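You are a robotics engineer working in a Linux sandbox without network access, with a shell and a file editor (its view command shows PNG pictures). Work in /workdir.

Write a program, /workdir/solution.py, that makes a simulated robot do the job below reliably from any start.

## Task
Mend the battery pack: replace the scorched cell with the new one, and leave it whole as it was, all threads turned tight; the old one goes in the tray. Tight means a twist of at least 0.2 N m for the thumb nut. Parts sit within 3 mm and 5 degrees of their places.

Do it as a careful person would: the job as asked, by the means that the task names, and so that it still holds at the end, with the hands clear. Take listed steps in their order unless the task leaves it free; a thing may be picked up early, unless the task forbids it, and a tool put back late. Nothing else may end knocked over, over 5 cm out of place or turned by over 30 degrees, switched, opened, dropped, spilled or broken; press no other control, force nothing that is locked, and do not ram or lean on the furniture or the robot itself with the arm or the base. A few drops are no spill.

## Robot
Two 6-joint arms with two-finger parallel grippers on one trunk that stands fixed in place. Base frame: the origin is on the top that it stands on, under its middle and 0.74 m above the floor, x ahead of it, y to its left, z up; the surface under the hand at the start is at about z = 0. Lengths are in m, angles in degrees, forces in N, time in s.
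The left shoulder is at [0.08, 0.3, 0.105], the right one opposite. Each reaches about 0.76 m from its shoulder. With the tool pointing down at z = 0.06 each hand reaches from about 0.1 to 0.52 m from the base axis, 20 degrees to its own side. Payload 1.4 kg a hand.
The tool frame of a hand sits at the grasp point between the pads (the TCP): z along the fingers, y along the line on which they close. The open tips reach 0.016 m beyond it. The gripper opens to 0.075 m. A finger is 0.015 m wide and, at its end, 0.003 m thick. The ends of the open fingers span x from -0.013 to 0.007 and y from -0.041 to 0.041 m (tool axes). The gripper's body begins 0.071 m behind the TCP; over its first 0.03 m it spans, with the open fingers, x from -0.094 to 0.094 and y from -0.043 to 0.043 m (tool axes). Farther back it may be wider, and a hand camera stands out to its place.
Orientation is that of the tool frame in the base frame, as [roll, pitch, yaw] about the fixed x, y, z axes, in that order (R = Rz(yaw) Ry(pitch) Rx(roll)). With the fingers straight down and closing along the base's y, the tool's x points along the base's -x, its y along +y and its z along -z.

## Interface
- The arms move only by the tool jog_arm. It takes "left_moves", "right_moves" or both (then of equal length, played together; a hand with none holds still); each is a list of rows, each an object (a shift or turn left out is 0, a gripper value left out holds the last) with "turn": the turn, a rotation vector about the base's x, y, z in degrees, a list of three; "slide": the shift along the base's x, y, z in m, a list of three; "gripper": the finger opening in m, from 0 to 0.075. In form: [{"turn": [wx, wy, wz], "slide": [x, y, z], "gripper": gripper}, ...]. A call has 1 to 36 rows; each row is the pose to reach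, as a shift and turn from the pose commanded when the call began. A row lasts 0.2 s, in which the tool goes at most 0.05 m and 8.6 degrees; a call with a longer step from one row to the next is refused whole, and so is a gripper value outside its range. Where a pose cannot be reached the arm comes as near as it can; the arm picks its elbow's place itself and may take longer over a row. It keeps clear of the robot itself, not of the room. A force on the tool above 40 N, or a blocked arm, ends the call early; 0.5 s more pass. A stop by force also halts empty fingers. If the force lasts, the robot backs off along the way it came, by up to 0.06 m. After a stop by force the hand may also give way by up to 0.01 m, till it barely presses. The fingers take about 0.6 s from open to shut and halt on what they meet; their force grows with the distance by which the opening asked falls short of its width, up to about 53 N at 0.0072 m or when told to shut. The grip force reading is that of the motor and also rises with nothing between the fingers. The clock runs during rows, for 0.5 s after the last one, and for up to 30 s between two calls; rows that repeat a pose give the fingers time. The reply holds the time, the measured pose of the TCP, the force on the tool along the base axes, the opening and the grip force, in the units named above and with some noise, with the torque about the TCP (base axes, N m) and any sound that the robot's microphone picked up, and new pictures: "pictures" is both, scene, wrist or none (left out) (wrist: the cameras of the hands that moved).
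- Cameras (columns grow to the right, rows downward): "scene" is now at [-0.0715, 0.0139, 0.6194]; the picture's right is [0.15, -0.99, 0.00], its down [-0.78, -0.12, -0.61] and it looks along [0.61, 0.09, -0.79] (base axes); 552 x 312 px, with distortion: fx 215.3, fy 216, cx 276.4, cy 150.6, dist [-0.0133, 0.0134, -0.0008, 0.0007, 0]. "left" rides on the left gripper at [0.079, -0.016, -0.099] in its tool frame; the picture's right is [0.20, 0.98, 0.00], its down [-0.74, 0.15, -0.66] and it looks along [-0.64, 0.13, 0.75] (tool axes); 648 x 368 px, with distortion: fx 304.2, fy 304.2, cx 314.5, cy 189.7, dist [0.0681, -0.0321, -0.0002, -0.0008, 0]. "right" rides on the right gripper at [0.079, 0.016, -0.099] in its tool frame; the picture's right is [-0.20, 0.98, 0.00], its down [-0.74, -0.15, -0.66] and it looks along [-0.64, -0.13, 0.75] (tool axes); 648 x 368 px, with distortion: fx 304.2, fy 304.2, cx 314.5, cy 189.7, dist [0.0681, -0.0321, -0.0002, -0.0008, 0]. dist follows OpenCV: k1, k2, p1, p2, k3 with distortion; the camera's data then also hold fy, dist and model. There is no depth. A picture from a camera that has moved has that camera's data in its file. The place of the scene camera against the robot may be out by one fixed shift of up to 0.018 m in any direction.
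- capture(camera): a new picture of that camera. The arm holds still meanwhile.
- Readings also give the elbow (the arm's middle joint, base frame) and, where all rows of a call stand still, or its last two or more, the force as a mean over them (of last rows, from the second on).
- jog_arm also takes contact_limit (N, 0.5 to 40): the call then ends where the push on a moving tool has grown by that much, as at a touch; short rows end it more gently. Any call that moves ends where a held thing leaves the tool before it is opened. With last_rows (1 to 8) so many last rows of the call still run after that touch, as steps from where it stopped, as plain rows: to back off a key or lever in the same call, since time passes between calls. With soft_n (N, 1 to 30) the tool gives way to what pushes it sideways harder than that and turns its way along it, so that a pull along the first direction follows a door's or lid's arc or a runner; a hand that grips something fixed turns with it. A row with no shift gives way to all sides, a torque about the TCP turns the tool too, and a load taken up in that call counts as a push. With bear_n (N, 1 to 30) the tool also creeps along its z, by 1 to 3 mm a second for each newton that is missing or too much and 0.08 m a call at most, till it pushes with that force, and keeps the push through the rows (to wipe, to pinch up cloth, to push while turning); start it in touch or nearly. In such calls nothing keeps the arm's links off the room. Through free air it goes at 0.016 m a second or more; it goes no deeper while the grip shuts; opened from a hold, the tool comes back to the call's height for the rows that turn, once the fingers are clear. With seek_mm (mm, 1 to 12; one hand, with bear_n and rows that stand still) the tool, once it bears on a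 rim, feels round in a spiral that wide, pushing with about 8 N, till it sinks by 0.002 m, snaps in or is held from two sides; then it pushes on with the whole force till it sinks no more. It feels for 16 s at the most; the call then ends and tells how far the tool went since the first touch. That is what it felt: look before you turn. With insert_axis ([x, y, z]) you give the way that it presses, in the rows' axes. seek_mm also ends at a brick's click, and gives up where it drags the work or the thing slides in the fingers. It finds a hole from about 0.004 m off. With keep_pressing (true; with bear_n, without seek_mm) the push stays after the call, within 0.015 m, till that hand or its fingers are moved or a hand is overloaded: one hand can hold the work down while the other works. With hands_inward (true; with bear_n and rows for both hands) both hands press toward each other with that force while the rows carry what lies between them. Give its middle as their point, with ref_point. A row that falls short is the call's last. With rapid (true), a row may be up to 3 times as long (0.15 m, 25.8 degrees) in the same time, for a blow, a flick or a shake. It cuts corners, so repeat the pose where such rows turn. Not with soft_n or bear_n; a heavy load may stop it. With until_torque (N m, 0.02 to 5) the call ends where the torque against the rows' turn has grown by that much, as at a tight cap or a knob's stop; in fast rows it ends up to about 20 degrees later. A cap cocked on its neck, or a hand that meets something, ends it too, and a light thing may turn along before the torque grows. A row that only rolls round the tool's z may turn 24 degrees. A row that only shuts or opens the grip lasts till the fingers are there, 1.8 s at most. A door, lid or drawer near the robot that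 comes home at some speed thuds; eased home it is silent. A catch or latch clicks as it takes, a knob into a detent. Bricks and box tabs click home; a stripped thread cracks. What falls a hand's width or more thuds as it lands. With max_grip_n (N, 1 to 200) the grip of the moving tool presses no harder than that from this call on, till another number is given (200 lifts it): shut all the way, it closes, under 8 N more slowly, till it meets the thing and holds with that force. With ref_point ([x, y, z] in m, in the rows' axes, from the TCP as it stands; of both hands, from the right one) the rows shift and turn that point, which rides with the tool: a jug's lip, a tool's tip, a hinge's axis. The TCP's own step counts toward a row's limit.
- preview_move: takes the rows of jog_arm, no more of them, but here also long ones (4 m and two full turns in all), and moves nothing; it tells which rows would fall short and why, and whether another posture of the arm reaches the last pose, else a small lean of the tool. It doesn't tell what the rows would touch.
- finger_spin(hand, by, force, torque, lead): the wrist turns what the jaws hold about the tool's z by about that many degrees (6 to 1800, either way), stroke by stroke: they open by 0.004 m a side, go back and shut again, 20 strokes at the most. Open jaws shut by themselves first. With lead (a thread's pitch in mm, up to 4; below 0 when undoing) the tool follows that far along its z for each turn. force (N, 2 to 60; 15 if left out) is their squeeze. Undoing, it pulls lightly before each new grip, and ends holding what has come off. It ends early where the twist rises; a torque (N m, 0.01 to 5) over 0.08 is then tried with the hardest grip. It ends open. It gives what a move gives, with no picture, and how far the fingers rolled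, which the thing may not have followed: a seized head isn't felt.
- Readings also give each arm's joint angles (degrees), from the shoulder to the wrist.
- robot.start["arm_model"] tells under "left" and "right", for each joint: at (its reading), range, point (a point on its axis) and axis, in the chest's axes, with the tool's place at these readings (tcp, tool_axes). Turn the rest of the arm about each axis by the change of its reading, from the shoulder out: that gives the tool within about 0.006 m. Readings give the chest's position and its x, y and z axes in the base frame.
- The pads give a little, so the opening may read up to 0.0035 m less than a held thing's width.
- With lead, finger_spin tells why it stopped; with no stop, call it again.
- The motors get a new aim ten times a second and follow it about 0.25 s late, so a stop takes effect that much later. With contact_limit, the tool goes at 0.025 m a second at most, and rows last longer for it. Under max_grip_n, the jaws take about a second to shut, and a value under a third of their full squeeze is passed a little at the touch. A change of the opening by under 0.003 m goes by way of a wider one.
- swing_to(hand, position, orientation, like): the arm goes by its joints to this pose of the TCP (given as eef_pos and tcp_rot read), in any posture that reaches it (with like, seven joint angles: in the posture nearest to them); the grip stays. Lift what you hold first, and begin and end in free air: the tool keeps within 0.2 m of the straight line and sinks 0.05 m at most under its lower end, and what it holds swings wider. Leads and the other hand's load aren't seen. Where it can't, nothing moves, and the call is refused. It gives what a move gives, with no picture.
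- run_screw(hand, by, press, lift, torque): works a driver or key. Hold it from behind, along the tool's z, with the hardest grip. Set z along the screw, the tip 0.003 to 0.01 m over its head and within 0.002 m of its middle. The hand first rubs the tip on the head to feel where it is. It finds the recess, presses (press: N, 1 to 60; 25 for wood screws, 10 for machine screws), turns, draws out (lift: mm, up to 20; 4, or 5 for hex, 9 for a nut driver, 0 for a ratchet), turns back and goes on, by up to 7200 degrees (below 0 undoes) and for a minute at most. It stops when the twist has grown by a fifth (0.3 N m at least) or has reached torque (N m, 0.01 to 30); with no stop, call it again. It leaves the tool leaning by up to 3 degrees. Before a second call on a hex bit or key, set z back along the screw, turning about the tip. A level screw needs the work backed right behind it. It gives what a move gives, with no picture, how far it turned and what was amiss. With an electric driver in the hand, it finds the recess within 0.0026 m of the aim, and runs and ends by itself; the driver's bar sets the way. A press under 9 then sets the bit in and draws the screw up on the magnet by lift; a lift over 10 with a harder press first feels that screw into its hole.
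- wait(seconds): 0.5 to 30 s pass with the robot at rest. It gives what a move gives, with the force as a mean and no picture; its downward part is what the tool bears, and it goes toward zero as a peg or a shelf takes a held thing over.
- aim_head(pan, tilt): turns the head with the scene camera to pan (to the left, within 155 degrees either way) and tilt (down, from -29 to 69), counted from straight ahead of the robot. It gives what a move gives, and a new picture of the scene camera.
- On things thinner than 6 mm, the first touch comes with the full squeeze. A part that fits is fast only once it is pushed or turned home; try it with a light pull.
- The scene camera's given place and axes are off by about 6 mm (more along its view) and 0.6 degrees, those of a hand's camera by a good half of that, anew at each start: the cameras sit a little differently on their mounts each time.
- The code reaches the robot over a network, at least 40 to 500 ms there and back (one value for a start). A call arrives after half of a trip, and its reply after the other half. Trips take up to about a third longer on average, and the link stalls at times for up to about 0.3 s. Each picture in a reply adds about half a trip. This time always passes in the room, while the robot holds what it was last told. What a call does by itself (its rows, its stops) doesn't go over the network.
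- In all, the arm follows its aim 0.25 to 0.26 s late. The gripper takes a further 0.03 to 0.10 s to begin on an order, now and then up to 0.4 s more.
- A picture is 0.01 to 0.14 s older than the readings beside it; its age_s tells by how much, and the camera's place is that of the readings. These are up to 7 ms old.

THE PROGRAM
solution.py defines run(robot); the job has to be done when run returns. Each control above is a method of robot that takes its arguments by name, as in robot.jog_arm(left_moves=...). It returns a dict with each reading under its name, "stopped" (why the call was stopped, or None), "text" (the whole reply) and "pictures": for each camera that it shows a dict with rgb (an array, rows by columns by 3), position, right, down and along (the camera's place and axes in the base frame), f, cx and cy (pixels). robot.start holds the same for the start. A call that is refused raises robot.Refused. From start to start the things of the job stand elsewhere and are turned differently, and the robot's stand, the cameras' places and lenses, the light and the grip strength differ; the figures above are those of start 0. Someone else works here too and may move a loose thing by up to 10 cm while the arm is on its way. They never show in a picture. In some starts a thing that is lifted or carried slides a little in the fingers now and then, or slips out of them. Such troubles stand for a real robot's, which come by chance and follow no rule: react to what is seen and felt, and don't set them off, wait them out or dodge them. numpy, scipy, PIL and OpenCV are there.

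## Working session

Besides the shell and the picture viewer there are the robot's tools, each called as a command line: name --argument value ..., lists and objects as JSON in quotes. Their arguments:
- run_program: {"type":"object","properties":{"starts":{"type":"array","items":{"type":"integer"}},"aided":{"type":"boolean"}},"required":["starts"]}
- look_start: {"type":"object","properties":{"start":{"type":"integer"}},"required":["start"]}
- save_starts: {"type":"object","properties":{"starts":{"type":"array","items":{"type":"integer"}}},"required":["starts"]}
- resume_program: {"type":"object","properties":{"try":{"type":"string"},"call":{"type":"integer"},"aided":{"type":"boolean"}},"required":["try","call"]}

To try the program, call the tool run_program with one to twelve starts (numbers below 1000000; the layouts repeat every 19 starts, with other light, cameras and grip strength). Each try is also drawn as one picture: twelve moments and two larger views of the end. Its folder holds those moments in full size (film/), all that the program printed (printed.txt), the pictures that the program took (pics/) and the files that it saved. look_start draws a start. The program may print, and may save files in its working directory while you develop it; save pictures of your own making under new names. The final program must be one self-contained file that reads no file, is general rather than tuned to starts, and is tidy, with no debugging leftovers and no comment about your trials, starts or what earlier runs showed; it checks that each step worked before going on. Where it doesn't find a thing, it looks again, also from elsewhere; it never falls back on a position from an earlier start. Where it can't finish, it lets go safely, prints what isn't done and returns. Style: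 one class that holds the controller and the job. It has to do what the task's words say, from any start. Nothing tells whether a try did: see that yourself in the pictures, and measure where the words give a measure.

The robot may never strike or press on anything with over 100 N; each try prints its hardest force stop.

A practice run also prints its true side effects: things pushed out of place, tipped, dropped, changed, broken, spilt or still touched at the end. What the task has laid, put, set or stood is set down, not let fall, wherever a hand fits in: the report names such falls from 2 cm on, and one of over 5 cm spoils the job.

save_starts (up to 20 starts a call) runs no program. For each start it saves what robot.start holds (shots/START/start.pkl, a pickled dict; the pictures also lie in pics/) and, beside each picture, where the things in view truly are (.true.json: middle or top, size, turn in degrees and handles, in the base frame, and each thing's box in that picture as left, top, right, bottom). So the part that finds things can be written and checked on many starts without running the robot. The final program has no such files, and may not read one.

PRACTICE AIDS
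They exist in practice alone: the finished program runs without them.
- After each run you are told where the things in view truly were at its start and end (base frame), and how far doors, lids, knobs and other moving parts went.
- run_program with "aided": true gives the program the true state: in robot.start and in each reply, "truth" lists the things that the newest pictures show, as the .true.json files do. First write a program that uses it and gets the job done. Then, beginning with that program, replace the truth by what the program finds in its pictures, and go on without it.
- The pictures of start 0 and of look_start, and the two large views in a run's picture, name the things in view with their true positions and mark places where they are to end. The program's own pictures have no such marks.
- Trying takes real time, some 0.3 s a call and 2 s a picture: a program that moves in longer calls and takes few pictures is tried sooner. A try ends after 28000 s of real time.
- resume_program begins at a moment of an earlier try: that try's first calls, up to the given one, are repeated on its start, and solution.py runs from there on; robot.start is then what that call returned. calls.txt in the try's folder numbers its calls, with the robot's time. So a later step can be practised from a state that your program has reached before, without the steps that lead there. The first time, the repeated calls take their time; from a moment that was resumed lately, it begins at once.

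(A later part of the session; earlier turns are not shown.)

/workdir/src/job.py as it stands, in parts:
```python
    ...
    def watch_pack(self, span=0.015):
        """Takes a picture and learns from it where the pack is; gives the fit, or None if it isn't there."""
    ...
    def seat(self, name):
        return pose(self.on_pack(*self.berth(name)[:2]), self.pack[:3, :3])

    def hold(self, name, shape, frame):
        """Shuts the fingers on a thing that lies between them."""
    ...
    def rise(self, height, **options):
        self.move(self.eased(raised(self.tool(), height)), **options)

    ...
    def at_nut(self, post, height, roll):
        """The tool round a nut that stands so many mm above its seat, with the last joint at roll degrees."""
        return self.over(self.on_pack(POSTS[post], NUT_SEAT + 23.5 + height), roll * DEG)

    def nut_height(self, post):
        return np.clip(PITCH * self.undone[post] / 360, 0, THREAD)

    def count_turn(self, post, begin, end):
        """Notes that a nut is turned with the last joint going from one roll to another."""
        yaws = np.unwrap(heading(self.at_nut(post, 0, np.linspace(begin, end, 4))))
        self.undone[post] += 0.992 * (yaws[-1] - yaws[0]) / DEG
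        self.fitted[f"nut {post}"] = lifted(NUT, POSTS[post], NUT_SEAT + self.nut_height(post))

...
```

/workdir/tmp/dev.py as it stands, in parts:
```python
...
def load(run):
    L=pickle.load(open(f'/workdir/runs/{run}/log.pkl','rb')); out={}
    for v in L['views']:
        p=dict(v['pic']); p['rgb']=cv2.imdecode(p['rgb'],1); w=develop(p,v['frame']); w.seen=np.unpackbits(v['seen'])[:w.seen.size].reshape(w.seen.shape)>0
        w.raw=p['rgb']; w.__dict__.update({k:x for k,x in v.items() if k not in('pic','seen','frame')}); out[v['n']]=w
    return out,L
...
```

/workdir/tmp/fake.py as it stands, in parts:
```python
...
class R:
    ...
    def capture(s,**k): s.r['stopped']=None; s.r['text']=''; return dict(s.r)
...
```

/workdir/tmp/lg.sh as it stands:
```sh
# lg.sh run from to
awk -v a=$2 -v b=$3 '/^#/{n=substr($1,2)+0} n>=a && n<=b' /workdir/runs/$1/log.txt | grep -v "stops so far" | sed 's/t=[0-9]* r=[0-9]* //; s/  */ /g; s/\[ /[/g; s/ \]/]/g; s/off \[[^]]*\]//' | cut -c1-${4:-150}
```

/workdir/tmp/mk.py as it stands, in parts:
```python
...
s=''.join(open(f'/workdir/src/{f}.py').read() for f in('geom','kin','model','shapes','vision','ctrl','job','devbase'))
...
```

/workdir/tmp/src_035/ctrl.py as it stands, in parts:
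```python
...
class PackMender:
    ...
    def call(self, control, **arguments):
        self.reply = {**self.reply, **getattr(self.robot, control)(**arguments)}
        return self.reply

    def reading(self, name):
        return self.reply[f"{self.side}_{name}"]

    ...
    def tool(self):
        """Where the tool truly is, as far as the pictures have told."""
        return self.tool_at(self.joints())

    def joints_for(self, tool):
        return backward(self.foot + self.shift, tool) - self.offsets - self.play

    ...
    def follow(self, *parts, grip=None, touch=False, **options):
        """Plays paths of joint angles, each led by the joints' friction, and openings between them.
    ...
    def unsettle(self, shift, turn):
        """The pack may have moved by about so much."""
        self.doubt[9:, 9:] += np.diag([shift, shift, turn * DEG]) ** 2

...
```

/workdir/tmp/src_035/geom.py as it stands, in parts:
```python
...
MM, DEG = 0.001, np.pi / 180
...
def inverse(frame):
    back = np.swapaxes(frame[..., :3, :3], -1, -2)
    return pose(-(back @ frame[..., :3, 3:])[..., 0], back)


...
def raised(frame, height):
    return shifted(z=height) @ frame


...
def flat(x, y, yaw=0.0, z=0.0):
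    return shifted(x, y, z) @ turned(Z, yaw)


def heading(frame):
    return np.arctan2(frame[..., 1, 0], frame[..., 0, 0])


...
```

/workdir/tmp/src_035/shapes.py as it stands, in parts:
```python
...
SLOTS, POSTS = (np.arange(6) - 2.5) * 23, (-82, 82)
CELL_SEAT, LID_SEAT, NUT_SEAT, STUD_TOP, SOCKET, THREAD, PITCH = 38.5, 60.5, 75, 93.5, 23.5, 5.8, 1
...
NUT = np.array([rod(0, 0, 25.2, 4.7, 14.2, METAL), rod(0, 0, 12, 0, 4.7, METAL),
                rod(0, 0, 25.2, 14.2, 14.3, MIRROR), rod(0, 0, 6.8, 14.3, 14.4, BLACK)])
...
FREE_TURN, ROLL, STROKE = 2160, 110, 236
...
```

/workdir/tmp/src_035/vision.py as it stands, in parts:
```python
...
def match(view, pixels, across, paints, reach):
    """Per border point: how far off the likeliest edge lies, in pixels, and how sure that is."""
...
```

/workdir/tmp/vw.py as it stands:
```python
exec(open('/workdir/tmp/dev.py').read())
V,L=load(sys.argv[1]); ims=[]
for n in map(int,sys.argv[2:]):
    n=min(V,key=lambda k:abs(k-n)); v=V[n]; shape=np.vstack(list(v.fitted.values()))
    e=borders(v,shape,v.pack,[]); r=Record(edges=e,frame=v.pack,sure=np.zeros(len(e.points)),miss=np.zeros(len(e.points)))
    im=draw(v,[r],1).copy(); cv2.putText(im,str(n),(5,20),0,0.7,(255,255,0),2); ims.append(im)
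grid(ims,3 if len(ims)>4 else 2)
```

View /workdir/tmp/m.png

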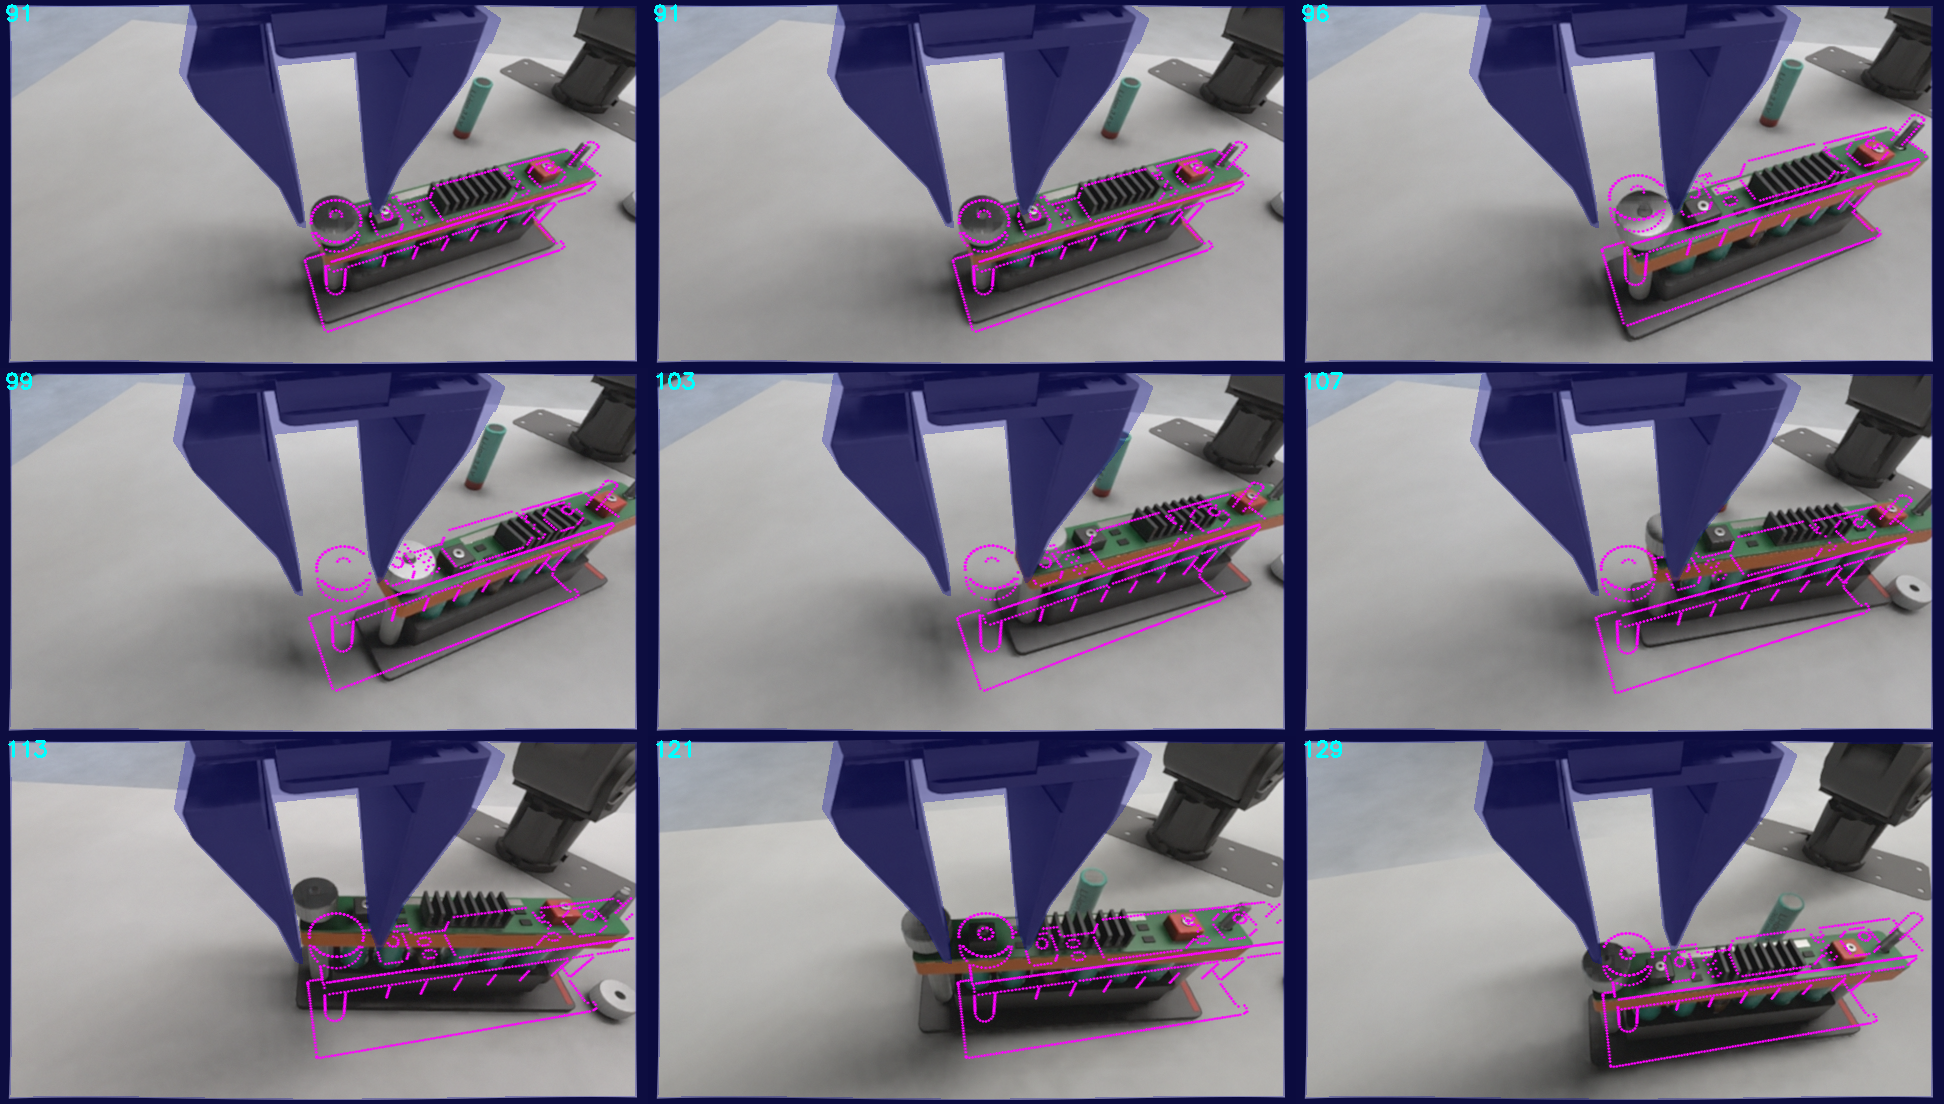

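```bash
cd /workdir; bash tmp/lg.sh 035_start42 91 96; cat > tmp/a54.py <<'E'
exec(open('/workdir/tmp/dev.py').read())
import glob,re
for d in sorted(glob.glob('/workdir/runs/035*')):
    step=None; out={}; prev=0
    for l in open(d+'/log.txt'):
        m=re.match(r'#(\d+) .* MARK (\S+) ?(\d?)',l)
        if m: step=m.group(2)[:4]+m.group(3) if m.group(2) in('take_nut_off','run_nut_down') else None; post=int(m.group(3) or 0); continue
        m=re.match(r'#(\d+) \S+ \S+ pack (\d\.\d+) \d+ \[(.*?)\].* at \[(.*?)\] (\S+)',l)
        if m and step:
            x=np.array(m.group(3).split(),float); h=np.radians(float(m.group(5))); r=POSTS[post]*np.array([np.cos(h),np.sin(h)])
            e=x[:2]+np.radians(x[5])*np.array([-r[1],r[0]]); out.setdefault(step,[]).append('%.0f'%np.hypot(*e))
    print(d[-2:],' | '.join(k+' '+' '.join(v) for k,v in out.items()))
E
python3 tmp/a54.py
```

```text
#91 pack 0.86 687 [-1. -3.7 -0.6 -0.3 -0.2 -0.1]  at [378.2 -255.] -17.8
#92 move [456.3 -280. 98.5] miss [0.9 -0.8 -1.4 -0.2 -0.5 0.1] F [3.1, 0.0, 1.8]
#93 move [456.3 -280. 98.5] miss [1. -0.5 -1.5 -0.3 0.3 -0.1] F [1.7, 0.9, 2.4]
#96 pack 0.83 751 [2.3 5.2 0. -0.5 -0.2 2.7]  at [379.1 -252.5] -15.9
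38 take0 1 1 2 4 1 0 1 1 2 2 1 | take1 1 2 2 1 1 2 0 2 1 1 3 | run_0 2 1 1 0 0 1 1 0 2 1 | run_1 3 2 1 1 2 2 1 1 2 2
39 take0 0 0 0 0 0 1 1 1 0 3 2 | take1 4 2 1 2 2 2 1 1 1 2 4 | run_0 2 1 1 1 1 1 1 1 1 1 | run_1 1 1 1 0 0 1 1 1 1 0
40 take0 2 1 1 1 0 1 1 0 0 1 3 | take1 0 2 2 1 2 1 1 0 0 1 3 | run_0 2 1 2 1 4 2 1 1 1 1 | run_1 1 2 1 1 0 2 1 1 2 1
41 take0 6 3 2 4 2 1 1 2 1 1 4 | take1 3 1 1 1 1 1 1 2 1 2 4 | run_0 3 1 2 1 2 1 3 1 3 2 | run_1 1 2 1 1 2 1 2 1 1 3
42 take0 1 2 2 3 2 1 2 2 1 2 4 | take1 4 10 30 33 35 33 31 32 32 32 12 9 8 9
43 take0 1 1 1 1 1 1 1 1 1 1 2 | take1 3 2 3 1 1 0 2 1 1 1 0 5 0 3 3 2
44 take0 6 3 1 0 2 1 1 1 1 0 2 | take1 2 1 2 2 1 1 1 1 2 1 3 | run_0 2 1 2 1 1 3 2 0 1 1 | run_1 2 2 1 1 1 0 1 1 2 1
45 take0 1 0 1 1 1 2 1 0 0 0 2 | take1 3 1 2 0 1 0 0 1 0 1 2 | run_0 0 2 2 2 1 1 1 3 1 1 | run_1 2 1 1 0 1 0 0 1 0 1
46 take0 1 1 1 2 1 0 1 1 1 1 1 | take1 3 0 1 0 2 3 1 1 1 1 2 | run_0 3 2 1 1 2 1 0 0 2 0 | run_1 2 1 0 1 1 2 0 1 1 1
47 take0 1 1 1 2 1 2 0 1 0 1 1 1 1 | take1 3 1 2 1 1 1 1 1 0 1 2 | run_0 2 0 1 0 0 1 1 1 1 0 | run_1 2 1 0 0 2 2 1 1 0 1
48 take0 1 1 1 1 1 1 0 0 0 0 4 | take1 1 3 1 2 1 3 2 2 1 1 1 | run_0 3 1 1 1 1 1 2 1 1 1 | run_1 1 1 1 2 1 0 2 1 1 1
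49 take0 1 1 2 3 2 1 1 1 2 1 3 | take1 3 1 3 2 0 0 1 1 1 1 4
```

```bash
cd /workdir; bash tmp/lg.sh 035_start43 84 170 140 | grep -v "move \["; bash tmp/lg.sh 035_start43 240 254 140
```

```text
#84 travel to [139. 100. 44.] [-78. -8. 130. 54. -3. 53.] room 21 miss [1.7 0. -0.7 -0.6 -0.3 0.2]
#85 in hand nut 0 0.83 105 [0.4 -0.4 -1.3 -0.2 -3.4 0.] [2.1 0.1 22.8]
#86 touch [138.6 98.6 18.8] miss [-0.3 -1.2 -5.6 0.4 -0.2 -0.1] F [-1.9, 0.5, 5.9]
#87 touch [138.9 99.8 23.9] miss [-0.3 0. -0.9 0. -0. -0.] F [0.7, -1.7, 1.9]
#88 grip 0.037 tool [139.4 99.2 24.7] F [0.2, -0.9, 1.2] [0.07, 0.01, 0.03] gap 0.0372 0.0
#89 MARK take_nut_off 1
#90 travel to [205. -45. 119.] [-74. 17. 86. 75. -0. 110.] room 9 miss [0.5 -0.9 -1.5 -0. -0.2 -0.2]
#91 pack 0.81 405 [-1.9 -2.8 0.7 -0.6 0.1 0.3]  at [255.4 19.1] -128.6
#95 pack poor 0.66 400 [1.9 -1.2 1.3 -0.8 -0.8 -0.3]
#95 pack 0.66 400 [1.9 -1.2 1.3 -0.8 -0.8 -0.3]  at [255.1 20.5] -129.2
#98 pack poor 0.61 382 [1.7 -1. 1.1 0.1 -1.5 0.5]
#98 pack 0.61 382 [1.7 -1. 1.1 0.1 -1.5 0.5]  at [254.8 20.7] -129.1
#101 pack poor 0.64 400 [0.9 0.5 0.2 0.6 -0.9 -0.5]
#101 pack 0.64 400 [0.9 0.5 0.2 0.6 -0.9 -0.5]  at [254.7 20.8] -129.1
#104 pack poor 0.60 355 [-1.5 1.6 0.9 0.1 0.6 0.9]
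#104 pack 0.60 355 [-1.5 1.6 0.9 0.1 0.6 0.9]  at [254.3 20.7] -128.6
#107 pack poor 0.58 348 [-0.3 -0.2 0.2 0.1 0.1 0.3]
#107 pack 0.58 348 [-0.3 -0.2 0.2 0.1 0.1 0.3]  at [253.8 20.6] -128.0
#110 pack poor 0.55 332 [-0.5 0.5 -0.5 -0. -0.2 -0.7]
#110 pack 0.55 332 [-0.5 0.5 -0.5 -0. -0.2 -0.7]  at [253.3 21.] -128.1
#113 pack poor 0.54 342 [0.4 0.5 1. 0.3 -0.7 -0.2]
#113 pack 0.54 342 [0.4 0.5 1. 0.3 -0.7 -0.2]  at [252.9 21.2] -128.2
#116 pack poor 0.49 305 [0.2 0.4 0.6 0.5 -0.6 -0.8]
#117 pack poor 0.52 324 [-0.5 -0.1 -0.4 0.2 -0.6 -0.7]
#117 pack 0.52 324 [-0.5 -0.1 -0.4 0.2 -0.6 -0.7]  at [252.7 21.4] -128.2
#119 pack poor 0.60 375 [0.3 0.3 0.3 0.5 -0.1 -0.8]
#119 pack 0.60 375 [0.3 0.3 0.3 0.5 -0.1 -0.8]  at [252.6 21.4] -128.3
#120 grip 0.000 tool [201.8 -42.3 104.9] F [1.5, 0.1, 0.7] [0.06, 0.05, 0.01] gap 0.0238 32.8
#123 pack poor 0.24 50 [18.4 -31.4 0.6 -0.3 -0.2 -26.9]
#123 came_off False lift 14.1 support 0.24 undone [2160. 2198.]
Trying again: the nut 1 hasn't come off
#125 grip 0.033 tool [201.8 -43.8 107.1] F [1.5, -1.5, 1.4] [0.06, 0.06, 0.03] gap 0.0334 0.0
#127 travel to [202. -43. 119.] [-75. 16. 88. 74. -0. 110.] room 9 miss [-1.2 -0.8 3. -0. -0.1 -0.2]
#128 pack poor 0.28 160 [-2.3 -7.9 -1.4 -0.5 -0.8 -4.3]
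#129 travel to [218. 82. 169.] [-56. -1. 94. 75. -1. 3.] room 18 miss [1. 1. 1.1 -0.4 0. 0.2]
#130 pack poor 0.17 90 [-38.6 14.1 -1.2 -0.7 0.1 -153.4]
#130 pack 0.92 438 [0. 0. 0.3 -0.3 0.9 -0.]  at [213.2 38.4] -98.1
#131 travel to [202. -43. 119.] [-75. 16. 86. 76. -1. 110.] room 9 miss [0.4 -0.1 -2.2 -0.2 -0.7 -0.3]
#132 pack 0.86 649 [-4.2 -2.8 2. -0.4 0.4 -0.1]  at [212.1 36.9] -98.1
#135 grip 0.000 tool [200.9 -44.3 104.2] F [1.4, -2.2, 0.8] [-0.02, 0.03, -0.02] gap 0.0237 33.0
 !! 136 stopped in row 7 (left hand): the torque grew by the amount asked; the commanded pose is now the measured one ['stopped in row 7 (le
#138 pack poor 0.15 41 [24.8 -3.1 -3.6 0.9 0.9 -17.5]
#138 came_off False lift 8.2 support 0.15 undone [2160. 2430.]
Trying again: the nut 1 hasn't come off
#140 grip 0.034 tool [199.4 -41.2 104.6] F [0.9, -2.9, -0.9] [-0.01, 0.04, 0.03] gap 0.0337 0.0
#142 travel to [201. -44. 119.] [-75. 16. 87. 75. -0. 110.] room 9 miss [0.6 -0.2 -0.7 -0.1 0.1 0.2]
#143 pack poor 0.18 138 [-4.8 1. -2. -0.3 -0.5 -1.1]
#144 travel to [177. 98. 169.] [-61. -8. 101. 75. -0. -3.] room 20 miss [-1.2 -1. 1.4 -0.4 -0.1 -0.2]
#145 pack poor 0.12 79 [-6.4 3.7 2.4 -0.6 -0.1 0.4]
#145 pack poor 0.12 44 [-50.4 -36.4 0.5 -1. -0.7 -153.7]
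#145 pack poor 0.66 249 [-78.4 -26. 0.2 -0.1 0. -123.5]
#145 pack 0.96 406 [0. 0. 1.2 -0.3 0.3 0.]  at [135. 12.7] -41.5
#146 travel to [196. -42. 119.] [-76. 16. 87. 75. -1. 110.] room 9 miss [-0.2 0.8 0.3 -0.4 -0.3 -0.]
#147 pack 0.89 538 [-1.6 -2.1 2. -0.5 0.2 0.]  at [134.7 12.4] -41.5
#150 grip 0.000 tool [196.1 -42.7 105.2] F [0.3, 0.8, -0.1] [-0.01, 0.01, -0.03] gap 0.0238 33.0
#153 came_off False lift -1.0 support 0.86 undone [2160. 2198.]
Trying again: the nut 1 hasn't come off
#155 grip 0.033 tool [195. -42. 106.] F [1.1, -2.9, -0.5] [-0.02, -0.01, 0.03] gap 0.0337 0.1
#157 travel to [196. -42. 119.] [-76. 15. 88. 74. 0. 110.] room 9 miss [-0.5 0.8 0.2 0.1 0.5 -0.1]
#158 pack 0.89 541 [-1.2 -1.3 2.1 -0.5 0.3 -0.7]  at [134.8 12.6] -42.2
#161 grip 0.000 tool [195.7 -43.1 106.6] F [-0.4, -0.4, 0.3] [0.0, 0.01, 0.04] gap 0.0234 37.4
#164 came_off True lift 10.1 support 0.78 undone [2160. 2429.]
#166 in hand nut 1 0.81 97 [-0.9 0.1 0.4 -0.2 1.7 0.] [-1.2 0.1 26.2]
#166 pack 0.76 612 [-1.5 0.9 0.9 -0.3 0.2 -0.2]  at [134.3 14.5] -42.3
#167 travel to [319. 21. 46.] [-47. 31. 81. 64. -1. -4.] room 19 miss [2.1 0. -3.3 0.2 -0.3 -0.3]
#168 in hand nut 1 0.83 101 [0.6 0.1 -0.9 0.2 -0.5 -0.] [-0.6 0.3 25.3]
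#169 touch [319. 20.5 21.3] miss [0.3 0.4 -2.9 0.2 -0.2 0.1] F [-2.5, 2.3, 1.7]
#170 touch [318.7 20.2 23.8] miss [-2.1 1.4 -2.6 0.4 0.3 0.4] F [-2.4, 2.5, 0.6]
#240 move [150.2 -3.2 116.8] miss [-0.1 -0.5 1.2 -0.2 -0.1 0.2] F [-1.1, 4.2, -3.9]
#240 MARK fit_nut 0
#241 travel to [140. 100. 52.] [-58. -14. 132. 59. -0. -95.] room 8 miss [1.8 0.4 -1.7 -0.3 0.2 -0.1]
#242 sight nut 0 False 0.19 25 [4. 16.9 -0.1 0. 0. -0.] at [144. 116.9 -0.1]
#243 travel to [135. 119. 120.] [-70. -9. 113. 73. -1. 3.] room 17 miss [-1. 0. 0.5 -0.2 -0.3 -0.2]
#244 sight nut 0 WIDE True 0.69 46 [-105.5 -62.7 -0.1 -0.1 0. -32.] at [34.5 37.3 -0.1]
Trying again: the hand can't get at the nut 0
#245 grip 0.075 tool [135.7 119.3 119.6] F [-0.4, -1.6, -0.3] [0.0, 0.01, 0.0] gap 0.0746 0.1
#246 move [135.7 119.3 159.6] miss [0. -0. -0.1 0.4 0.1 0.1] F [-0.5, 1.4, -1.4]
Trying again: the hand can't get at the nut 0
#247 grip 0.075 tool [135.7 119.3 159.8] F [0.0, 1.3, -1.5] [-0.01, 0.01, 0.04] gap 0.0746 0.1
#248 move [135.7 119.3 199.8] miss [0.6 0.6 0.2 -0.2 0. 0.] F [-0.3, -0.4, 0.2]
Trying again: the hand can't get at the nut 0
#249 grip 0.075 tool [135.2 118.7 199.6] F [-0.3, 0.4, 0.2] [0.0, 0.02, 0.0] gap 0.0746 0.2
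#250 move [135.2 118.7 239.6] miss [0.1 -0.2 -0.2 0. -0.1 0.1] F [0.9, 0.3, 1.6]
Trying again: the hand can't get at the nut 0
#251 grip 0.075 tool [135.2 119.1 239.7] F [-0.1, -0.5, -0.3] [0.0, 0.03, 0.0] gap 0.0746 0.0
#252 move [135.2 119.1 279.7] miss [-0.1 0.1 -1.2 0.3 0. 0.1] F [1.0, 0.0, 2.0]
#253 grip 0.075 tool [135.2 119. 280.9] F [0.3, 0.0, -0.3] [-0.01, 0.0, -0.03] gap 0.0746 0.1
#254 move [135.2 119. 320.9] miss [0.1 -1.5 0.5 -0. 0. -0.1] F [-1.1, -0.5, 0.1]
Stopped, as the hand can't get at the nut 0. Not done: fit the first nut, run the first nut down, fit the second nut, run the second nut dow
#254 MARK end
```

```bash
cd /workdir; python3 tmp/vw.py 035_start43 113 123 128 138 143 153
```

```text
(no output)
```

View /workdir/tmp/m.png

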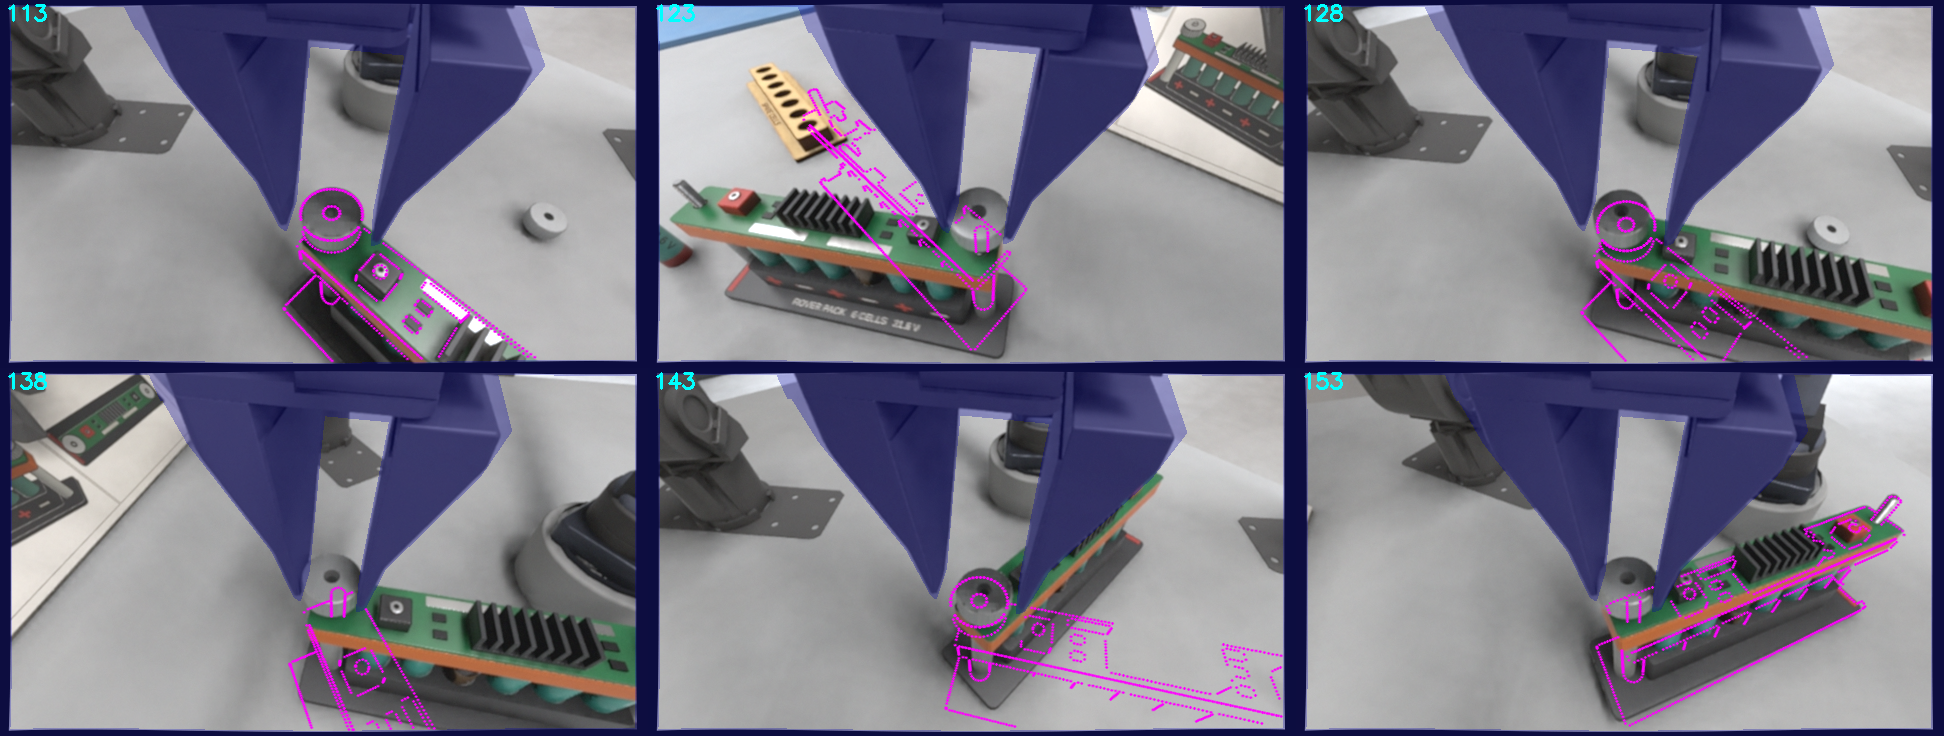

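```bash
cd /workdir; cat > tmp/a55.py <<'E'
import pickle,glob,re,numpy as np,sys
exec(open('/workdir/tmp/dev.py').read())
for d in sorted(glob.glob('/workdir/runs/019*')):
    L=pickle.load(open(d+'/log.pkl','rb')); V={v['n']:v for v in L['views']}
    first={}
    for l in open(d+'/log.txt'):
        m=re.match(r'#(\d+) .*came_off (\w+).*undone \[(.*)\]',l)
        if m:
            u=np.array(m.group(3).split(),float); post=int(u[1]>0); first.setdefault(post,(int(m.group(1)),u[post]))
    o=[]
    for post,(n,u) in first.items():
        prev=max(k for k in V if k<n); r=[]
        for k in (prev,n):
            v=V[k]; tool=v['frame']@inverse(v['mount']); T=v['truth']
            nut=[t for t in T if 'nut' in t['name'] and np.linalg.norm(np.array(t['centre'])-tool[:3,3])<0.04]
            b=[t for t in T if 'base' in t['name'] or 'board' in t['name']]; by=b[0]['yaw'] if b else np.degrees(heading(v['pack']))
            h=v['fitted'].get(f'nut {post}'); bel=(h[1,4]*1000-75)*360 if h is not None else u
            r.append((bel,(nut[0]['yaw']-by-bel+180)%360-180 if nut else np.nan,by,(tool[2,3]-nut[0]['centre'][2])*1000 if nut else np.nan))
        o.append('belief %.0f err %+.0f -> %.0f err %+.0f swing %+.0f'%(*r[0][:2],*r[1][:2],r[1][2]-r[0][2]))
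    print(d[-2:],' | '.join(o))
E
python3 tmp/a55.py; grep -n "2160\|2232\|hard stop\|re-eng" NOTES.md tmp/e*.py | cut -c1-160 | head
```

```text
19 belief 2019 err +4 -> 2199 err +7 swing -1 | belief 2018 err +4 -> 2198 err +5 swing +0
20 belief 2021 err +0 -> 2202 err +2 swing +0 | belief 2020 err +1 -> 2200 err +2 swing +1
21 belief 2018 err +5 -> 2198 err +7 swing -1 | belief 2020 err +10 -> 2205 err +10 swing +1
22 belief 2019 err -12 -> 2207 err -12 swing +1 | belief 2020 err +9 -> 2200 err +11 swing +0
24 belief 2020 err +4 -> 2200 err +5 swing +0 | belief 2018 err +9 -> 2198 err +10 swing +0
27 belief 2020 err +1 -> 2200 err +3 swing +0 | belief 2019 err +1 -> 2199 err -1 swing +4
28 belief 2018 err -25 -> 2210 err -23 swing +0 | belief 2019 err +1 -> 2199 err +0 swing +1
30 belief 2020 err -2 -> 2210 err +0 swing +0 | belief 2020 err +9 -> 2199 err +10 swing +1
31 belief 2020 err +5 -> 2208 err +6 swing +0 | belief 2019 err +5 -> 2199 err +5 swing +1
35 belief 2022 err +4 -> 2204 err +6 swing -1 | belief 2022 err +13 -> 2204 err +15 swing +0
36 belief 2019 err -0 -> 2199 err +1 swing -1 | belief 2019 err -22 -> 2209 err -21 swing +0
37 belief 2021 err +16 -> 2205 err +17 swing +0 | belief 2020 err +8 -> 2200 err +10 swing +0
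tmp/ed2.py:14:FREE_TURN, ROLL, STROKE = 2160, 110, 236
```

```bash
cd /workdir; sed -n 118,124p runs/035_start43/calls.txt | cut -c1-160; cat > tmp/e20.py <<'E'
def tr(s,tag):
    T=s.call('capture',camera=s.side)['truth']; t=s.tool()
    n=[x for x in T if 'nut' in x['name'] and np.linalg.norm(np.array(x['centre'])-t[:3,3])<0.05]; b=[x for x in T if 'base' in x['name'] or 'board' in x['name']]
    if not b: b=[x for x in s.robot.capture(camera='scene')['truth'] if 'base' in x['name'] or 'board' in x['name']]
    print('>>',tag,'tool z %.1f'%(t[2,3]*1000),'nut',[(x['centre'][2],x['yaw'],x['tilt']) for x in n],'pack',[(x['centre'][2],x['yaw'],x['tilt']) for x in b[:1]],'rel %.0f'%((n[0]['yaw']-b[0]['yaw']+180)%360-180) if n and b else '','F',s.reading('contact_force'),'Tz',s.reading('ft_torque')[2])
def job(s):
    post=1; name='nut 1'; s.undone=[2160,2018.]; s.count_turn(1,0,0); s.pack=flat(.2526,.0214,-128.3*DEG); s.unsettle(0.002,1); s.watch_pack(); tr(s,'begin')
    height, turn = s.nut_height(post), FREE_TURN + 40 - s.undone[post]
    end = ROLL - 2 * ROLL * (turn / STROKE if turn > 20 else 1)
    s.hold(name, NUT, raised(s.seat(name), (height - THREAD) * MM)); tr(s,'held')
    share = np.linspace(0, 1, 21)[1:]
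    path = s.joints_for(s.at_nut(post, height + np.minimum(4, 8 * share), ROLL + (end - ROLL) * share))
    for k in range(0,20,2): s.follow(path[k:k+2],rapid=True,touch=True); tr(s,'%d'%(2018+9*(k+2)))
    s.aim=None; s.rise(0.011,pace=0.003); tr(s,'risen')
E
python3 tmp/mk.py tmp/e20.py runs/035_start43 "take_nut_off 1"
```

```text
118 430.7 s jog_arm
119 430.8 s capture
120 438.3 s jog_arm
121 447.4 s jog_arm
122 449.2 s jog_arm
123 449.3 s capture
124 466.1 s jog_arm
resume at call 89
```

resume_program --try "035_start43" --call 119 --aided true

```text
start 43: the program ran to its end; ended at 458 s after 26 calls; force stops 0; side effects: pack nut1 is still touched; picture: runs/036_start43/film.png
truly, at the start (base frame, m): pack base middle [0.277, 0.023, 0.047], turned -131.0 degrees; cell middle [0.269, -0.1, 0.033], turned -139.0 degrees; cell spacer middle [0.277, 0.023, 0.067], turned -131.0 degrees; contact board middle [0.277, 0.023, 0.081], turned -131.0 degrees; thumb nut middle [0.331, 0.085, 0.083], turned -131.0 degrees; thumb nut middle [0.224, -0.039, 0.083], turned -131.0 degrees; pack scrap top [0.481, 0.085, 0.004], turned -135.0 degrees; leaflet middle [0.398, -0.302, 0.133], turned -130.0 degrees; cell holder middle [0.431, 0.219, 0.012], turned -135.0 degrees; tray middle [0.481, 0.085, 0.018], turned -135.0 degrees
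truly, at the end (base frame, m): pack base middle [0.25, 0.019, 0.047], turned -128.0 degrees; cell middle [0.285, 0.064, 0.039], turned -128.0 degrees; cell middle [0.271, 0.046, 0.039], turned -128.0 degrees; cell middle [0.256, 0.028, 0.039], turned -128.0 degrees; cell middle [0.223, 0.2, 0.033], turned -107.0 degrees; cell middle [0.228, -0.008, 0.038], turned -128.0 degrees; cell middle [0.214, -0.026, 0.038], turned -128.0 degrees; cell spacer middle [0.25, 0.019, 0.067], turned -128.0 degrees; contact board middle [0.25, 0.019, 0.081], turned -128.0 degrees; thumb nut middle [0.142, 0.105, 0.008], turned 123.0 degrees; thumb nut middle [0.199, -0.046, 0.106], turned -77.0 degrees; scorched cell middle [0.242, 0.01, 0.039], turned -128.0 degrees; pack scrap top [0.481, 0.085, 0.004], turned -135.0 degrees; leaflet middle [0.398, -0.302, 0.133], turned -130.0 degrees; tray middle [0.481, 0.085, 0.018], turned -135.0 degrees; cell holder middle [0.431, 0.219, 0.012], turned -135.0 degrees
```

```bash
cd /workdir; grep -E "^>>|Error" runs/036_start43/log.txt | cut -c1-170; python3 - <<'E'
import pickle,numpy as np
L=pickle.load(open('/workdir/runs/035_start43/log.pkl','rb'))['log']
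for n,c,k,r in L:
    if 119<=n<=123 or 135<=n<=138: print(n,c,len(k.get('left_moves',[])),r['left_eef_pos'],r['left_joint angles'][-1],r['left_contact_force'],r['left_ft_torque'],r['left_finger_gap'],r['time_s'])
E
```

```text
>> begin tool z 102.6 nut [(0.089, 103.0, 0)] pack [(0.047, -129.0, 0)] rel -128 F [-0.8, 1.8, -1.8] Tz 0.0
>> held tool z 102.9 nut [(0.089, 103.0, 0)] pack [(0.047, -129.0, 0)] rel -128 F [-0.5, -0.4, 0.2] Tz -0.01
>> 2036 tool z 103.3 nut [(0.089, 118.0, 0)] pack [(0.047, -129.0, 0)] rel -113 F [-0.1, -1.6, -0.3] Tz -0.01
>> 2054 tool z 104.0 nut [(0.089, 135.0, 0)] pack [(0.047, -129.0, 0)] rel -96 F [0.5, -1.2, 0.7] Tz 0.01
>> 2072 tool z 104.4 nut [(0.089, 153.0, 1)] pack [(0.047, -129.0, 1)] rel -78 F [-0.3, 0.6, -0.4] Tz -0.09
>> 2090 tool z 104.7 nut [(0.089, 171.0, 1)] pack [(0.047, -129.0, 1)] rel -60 F [-0.1, -0.4, 0.5] Tz -0.08
>> 2108 tool z 105.2 nut [(0.09, -171.0, 1)] pack [(0.048, -129.0, 1)] rel -42 F [-0.1, 0.8, 0.1] Tz -0.05
>> 2126 tool z 105.4 nut [(0.09, -152.0, 2)] pack [(0.048, -128.0, 2)] rel -24 F [-0.8, 1.0, 0.2] Tz -0.08
>> 2144 tool z 105.5 nut [(0.09, -133.0, 2)] pack [(0.048, -128.0, 2)] rel -5 F [-0.2, 2.0, -0.9] Tz -0.06
>> 2162 tool z 106.9 nut [(0.091, -114.0, 2)] pack [(0.047, -129.0, 0)] rel 15 F [0.9, -1.3, -0.8] Tz -0.02
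>> 2180 tool z 106.2 nut [(0.091, -95.0, 3)] pack [(0.047, -128.0, 0)] rel 33 F [-1.3, 2.4, -1.9] Tz 0.0
>> 2198 tool z 106.7 nut [(0.091, -77.0, 3)] pack [(0.047, -128.0, 0)] rel 51 F [-0.1, 1.9, -1.7] Tz 0.0
>> risen tool z 121.3 nut [(0.106, -77.0, 3)] pack [(0.047, -128.0, 0)] rel 51 F [-0.4, 0.0, 0.5] Tz 0.02
119 capture 0 [0.1918, -0.0487, 0.11] -109.8 [-1.5, 2.0, -1.7] [-0.05, -0.03, 0.04] 0.0363 430.7
120 jog_arm 2 [0.1912, -0.0495, 0.1106] -109.8 [1.5, 0.1, 0.7] [0.06, 0.05, 0.01] 0.0238 438.3
121 jog_arm 22 [0.1878, -0.0493, 0.1105] 59.0 [-0.3, -1.2, 1.5] [0.07, 0.14, -0.02] 0.0237 447.4
122 jog_arm 6 [0.1908, -0.051, 0.1198] 59.0 [0.2, -1.5, -0.8] [0.04, 0.06, -0.03] 0.0233 449.2
123 capture 0 [0.1908, -0.051, 0.1198] 59.0 [0.2, -1.5, -0.8] [0.04, 0.06, -0.03] 0.0233 449.2
135 jog_arm 2 [0.1916, -0.0492, 0.1108] -110.2 [1.4, -2.2, 0.8] [-0.02, 0.03, -0.02] 0.0237 518.4
136 jog_arm 22 [0.19, -0.0506, 0.1094] -56.6 [1.7, -4.8, 0.6] [-0.19, -0.14, 0.05] 0.0237 521.1
137 jog_arm 6 [0.1908, -0.0537, 0.1133] -56.8 [-0.1, 2.2, -4.6] [-0.15, -0.2, 0.05] 0.0237 522.9
138 capture 0 [0.1908, -0.0537, 0.1133] -56.8 [-0.1, 2.2, -4.6] [-0.15, -0.2, 0.05] 0.0237 522.9
```

```bash
cd /workdir; python3 - <<'E'
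s=open('/workdir/tmp/e20.py').read()
s=s.replace("end = ROLL - 2 * ROLL * (turn / STROKE if turn > 20 else 1)","end=-ROLL").replace("height + np.minimum(4, 8 * share)","height - 1.5 + 0*share").replace("for k in range(0,20,2): s.follow(path[k:k+2],rapid=True,touch=True); tr(s,'%d'%(2018+9*(k+2)))","for a,k in zip([0,8,10,11,12,13,14,15,16,18],[8,10,11,12,13,14,15,16,18,20]): s.follow(path[a:k],rapid=True,touch=True); tr(s,'%d'%(2018+11.8*k))")
open('/workdir/tmp/e21.py','w').write(s)
E
python3 tmp/mk.py tmp/e21.py runs/035_start43 "take_nut_off 1"
```

```text
resume at call 89
```

resume_program --try "035_start43" --call 119 --aided true

```text
start 43: the program ran to its end; ended at 457 s after 26 calls; force stops 0; side effects: pack nut1 is still touched; picture: runs/037_start43/film.png
truly, at the start (base frame, m): pack base middle [0.277, 0.023, 0.047], turned -131.0 degrees; cell middle [0.269, -0.1, 0.033], turned -139.0 degrees; cell spacer middle [0.277, 0.023, 0.067], turned -131.0 degrees; contact board middle [0.277, 0.023, 0.081], turned -131.0 degrees; thumb nut middle [0.331, 0.085, 0.083], turned -131.0 degrees; thumb nut middle [0.224, -0.039, 0.083], turned -131.0 degrees; pack scrap top [0.481, 0.085, 0.004], turned -135.0 degrees; leaflet middle [0.398, -0.302, 0.133], turned -130.0 degrees; cell holder middle [0.431, 0.219, 0.012], turned -135.0 degrees; tray middle [0.481, 0.085, 0.018], turned -135.0 degrees
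truly, at the end (base frame, m): pack base middle [0.25, 0.019, 0.047], turned -129.0 degrees; cell middle [0.223, 0.2, 0.033], turned -107.0 degrees; cell spacer middle [0.25, 0.019, 0.067], turned -129.0 degrees; contact board middle [0.25, 0.019, 0.081], turned -129.0 degrees; thumb nut middle [0.142, 0.105, 0.008], turned 123.0 degrees; thumb nut middle [0.199, -0.045, 0.098], turned -26.0 degrees; leaflet middle [0.398, -0.302, 0.133], turned -130.0 degrees; tray middle [0.481, 0.085, 0.018], turned -135.0 degrees; cell holder middle [0.431, 0.219, 0.012], turned -135.0 degrees
```

```bash
cd /workdir; grep -E "^>>|Error" runs/037_start43/log.txt | cut -c1-170
```

```text
>> begin tool z 102.7 nut [(0.089, 103.0, 0)] pack [(0.047, -129.0, 0)] rel -128 F [-0.9, 3.0, -1.1] Tz 0.06
>> held tool z 103.2 nut [(0.089, 103.0, 0)] pack [(0.047, -129.0, 0)] rel -128 F [0.2, -0.8, -0.8] Tz 0.02
>> 2112 tool z 105.0 nut [(0.09, -167.0, 2)] pack [(0.048, -129.0, 2)] rel -38 F [0.3, 0.7, 0.4] Tz -0.02
>> 2136 tool z 105.3 nut [(0.09, -143.0, 2)] pack [(0.048, -129.0, 2)] rel -14 F [0.4, -0.4, -0.1] Tz -0.02
>> 2147 tool z 105.3 nut [(0.09, -131.0, 2)] pack [(0.048, -129.0, 2)] rel -2 F [1.7, -0.6, 1.5] Tz -0.05
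>> 2159 tool z 105.1 nut [(0.09, -118.0, 2)] pack [(0.047, -130.0, 0)] rel 12 F [-0.5, 1.3, 0.7] Tz -0.05
>> 2171 tool z 105.3 nut [(0.09, -106.0, 2)] pack [(0.047, -129.0, 0)] rel 23 F [1.2, -0.9, 2.4] Tz -0.04
>> 2183 tool z 105.2 nut [(0.09, -94.0, 3)] pack [(0.047, -129.0, 0)] rel 35 F [-0.4, 0.1, -0.1] Tz -0.01
>> 2195 tool z 105.1 nut [(0.09, -82.0, 3)] pack [(0.047, -129.0, 0)] rel 47 F [1.0, -2.9, 5.7] Tz 0.0
>> 2206 tool z 105.1 nut [(0.09, -70.0, 3)] pack [(0.047, -129.0, 0)] rel 59 F [0.3, -1.4, 2.6] Tz 0.0
>> 2230 tool z 104.7 nut [(0.089, -47.0, 3)] pack [(0.047, -129.0, 0)] rel 82 F [0.6, 0.7, 0.0] Tz 0.02
>> 2254 tool z 104.6 nut [(0.09, -26.0, 3)] pack [(0.047, -129.0, 0)] rel 103 F [-0.5, 1.9, 0.1] Tz -0.02
>> risen tool z 113.0 nut [(0.098, -26.0, 3)] pack [(0.047, -129.0, 0)] rel 103 F [1.6, -0.9, -0.3] Tz -0.02
```

```bash
cd /workdir; python3 - <<'E'
s=open('/workdir/tmp/e21.py').read()
s=s.replace("height - 1.5 + 0*share","height - 1.5 - np.minimum(5,20*share)")
open('/workdir/tmp/e22.py','w').write(s)
E
python3 tmp/mk.py tmp/e22.py runs/035_start43 "take_nut_off 1"
```

```text
resume at call 89
```

resume_program --try "035_start43" --call 119 --aided true

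```text
start 43: the program ran to its end; ended at 457 s after 26 calls; force stops 0; side effects: pack nut1 is still touched; picture: runs/038_start43/film.png
truly, at the start (base frame, m): pack base middle [0.277, 0.023, 0.047], turned -131.0 degrees; cell middle [0.269, -0.1, 0.033], turned -139.0 degrees; cell spacer middle [0.277, 0.023, 0.067], turned -131.0 degrees; contact board middle [0.277, 0.023, 0.081], turned -131.0 degrees; thumb nut middle [0.331, 0.085, 0.083], turned -131.0 degrees; thumb nut middle [0.224, -0.039, 0.083], turned -131.0 degrees; pack scrap top [0.481, 0.085, 0.004], turned -135.0 degrees; leaflet middle [0.398, -0.302, 0.133], turned -130.0 degrees; cell holder middle [0.431, 0.219, 0.012], turned -135.0 degrees; tray middle [0.481, 0.085, 0.018], turned -135.0 degrees
truly, at the end (base frame, m): pack base middle [0.251, 0.019, 0.047], turned -128.0 degrees; cell middle [0.223, 0.2, 0.033], turned -107.0 degrees; cell spacer middle [0.251, 0.019, 0.067], turned -128.0 degrees; contact board middle [0.251, 0.019, 0.081], turned -128.0 degrees; thumb nut middle [0.142, 0.105, 0.008], turned 123.0 degrees; thumb nut middle [0.201, -0.046, 0.098], turned -26.0 degrees; leaflet middle [0.398, -0.302, 0.133], turned -130.0 degrees; tray middle [0.481, 0.085, 0.018], turned -135.0 degrees; cell holder middle [0.431, 0.219, 0.012], turned -135.0 degrees
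```

```bash
cd /workdir; grep -E "^>>|Error" runs/038_start43/log.txt | cut -c1-170
```

```text
>> begin tool z 102.7 nut [(0.089, 103.0, 0)] pack [(0.047, -129.0, 0)] rel -128 F [-0.9, 3.0, -1.1] Tz 0.06
>> held tool z 103.0 nut [(0.089, 103.0, 0)] pack [(0.047, -129.0, 0)] rel -128 F [0.8, -0.4, -0.5] Tz 0.01
>> 2112 tool z 104.4 nut [(0.09, -167.0, 1)] pack [(0.048, -129.0, 1)] rel -38 F [-1.0, 1.7, 1.1] Tz -0.07
>> 2136 tool z 104.8 nut [(0.09, -143.0, 1)] pack [(0.048, -129.0, 1)] rel -14 F [-0.4, -0.3, 2.1] Tz -0.02
>> 2147 tool z 104.9 nut [(0.09, -130.0, 1)] pack [(0.048, -129.0, 1)] rel -1 F [1.5, -3.5, 4.1] Tz 0.0
>> 2159 tool z 104.5 nut [(0.089, -118.0, 1)] pack [(0.047, -129.0, 0)] rel 11 F [0.3, 1.1, 2.6] Tz -0.05
>> 2171 tool z 104.7 nut [(0.089, -106.0, 1)] pack [(0.047, -129.0, 0)] rel 23 F [1.6, -2.6, 4.3] Tz -0.03
>> 2183 tool z 104.6 nut [(0.089, -94.0, 1)] pack [(0.047, -129.0, 0)] rel 35 F [2.9, -6.5, 5.8] Tz -0.06
>> 2195 tool z 104.4 nut [(0.089, -82.0, 2)] pack [(0.047, -129.0, 0)] rel 47 F [1.6, -2.4, 3.4] Tz -0.07
>> 2206 tool z 104.4 nut [(0.089, -70.0, 2)] pack [(0.047, -129.0, 0)] rel 59 F [-1.5, 1.6, 1.1] Tz 0.02
>> 2230 tool z 104.1 nut [(0.089, -47.0, 2)] pack [(0.047, -129.0, 0)] rel 82 F [-2.0, 2.8, 0.8] Tz -0.03
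>> 2254 tool z 104.1 nut [(0.089, -26.0, 2)] pack [(0.047, -128.0, 0)] rel 102 F [1.4, -2.5, 5.8] Tz -0.08
>> risen tool z 112.3 nut [(0.098, -26.0, 2)] pack [(0.047, -128.0, 0)] rel 102 F [-1.5, 1.0, 0.0] Tz 0.01
```

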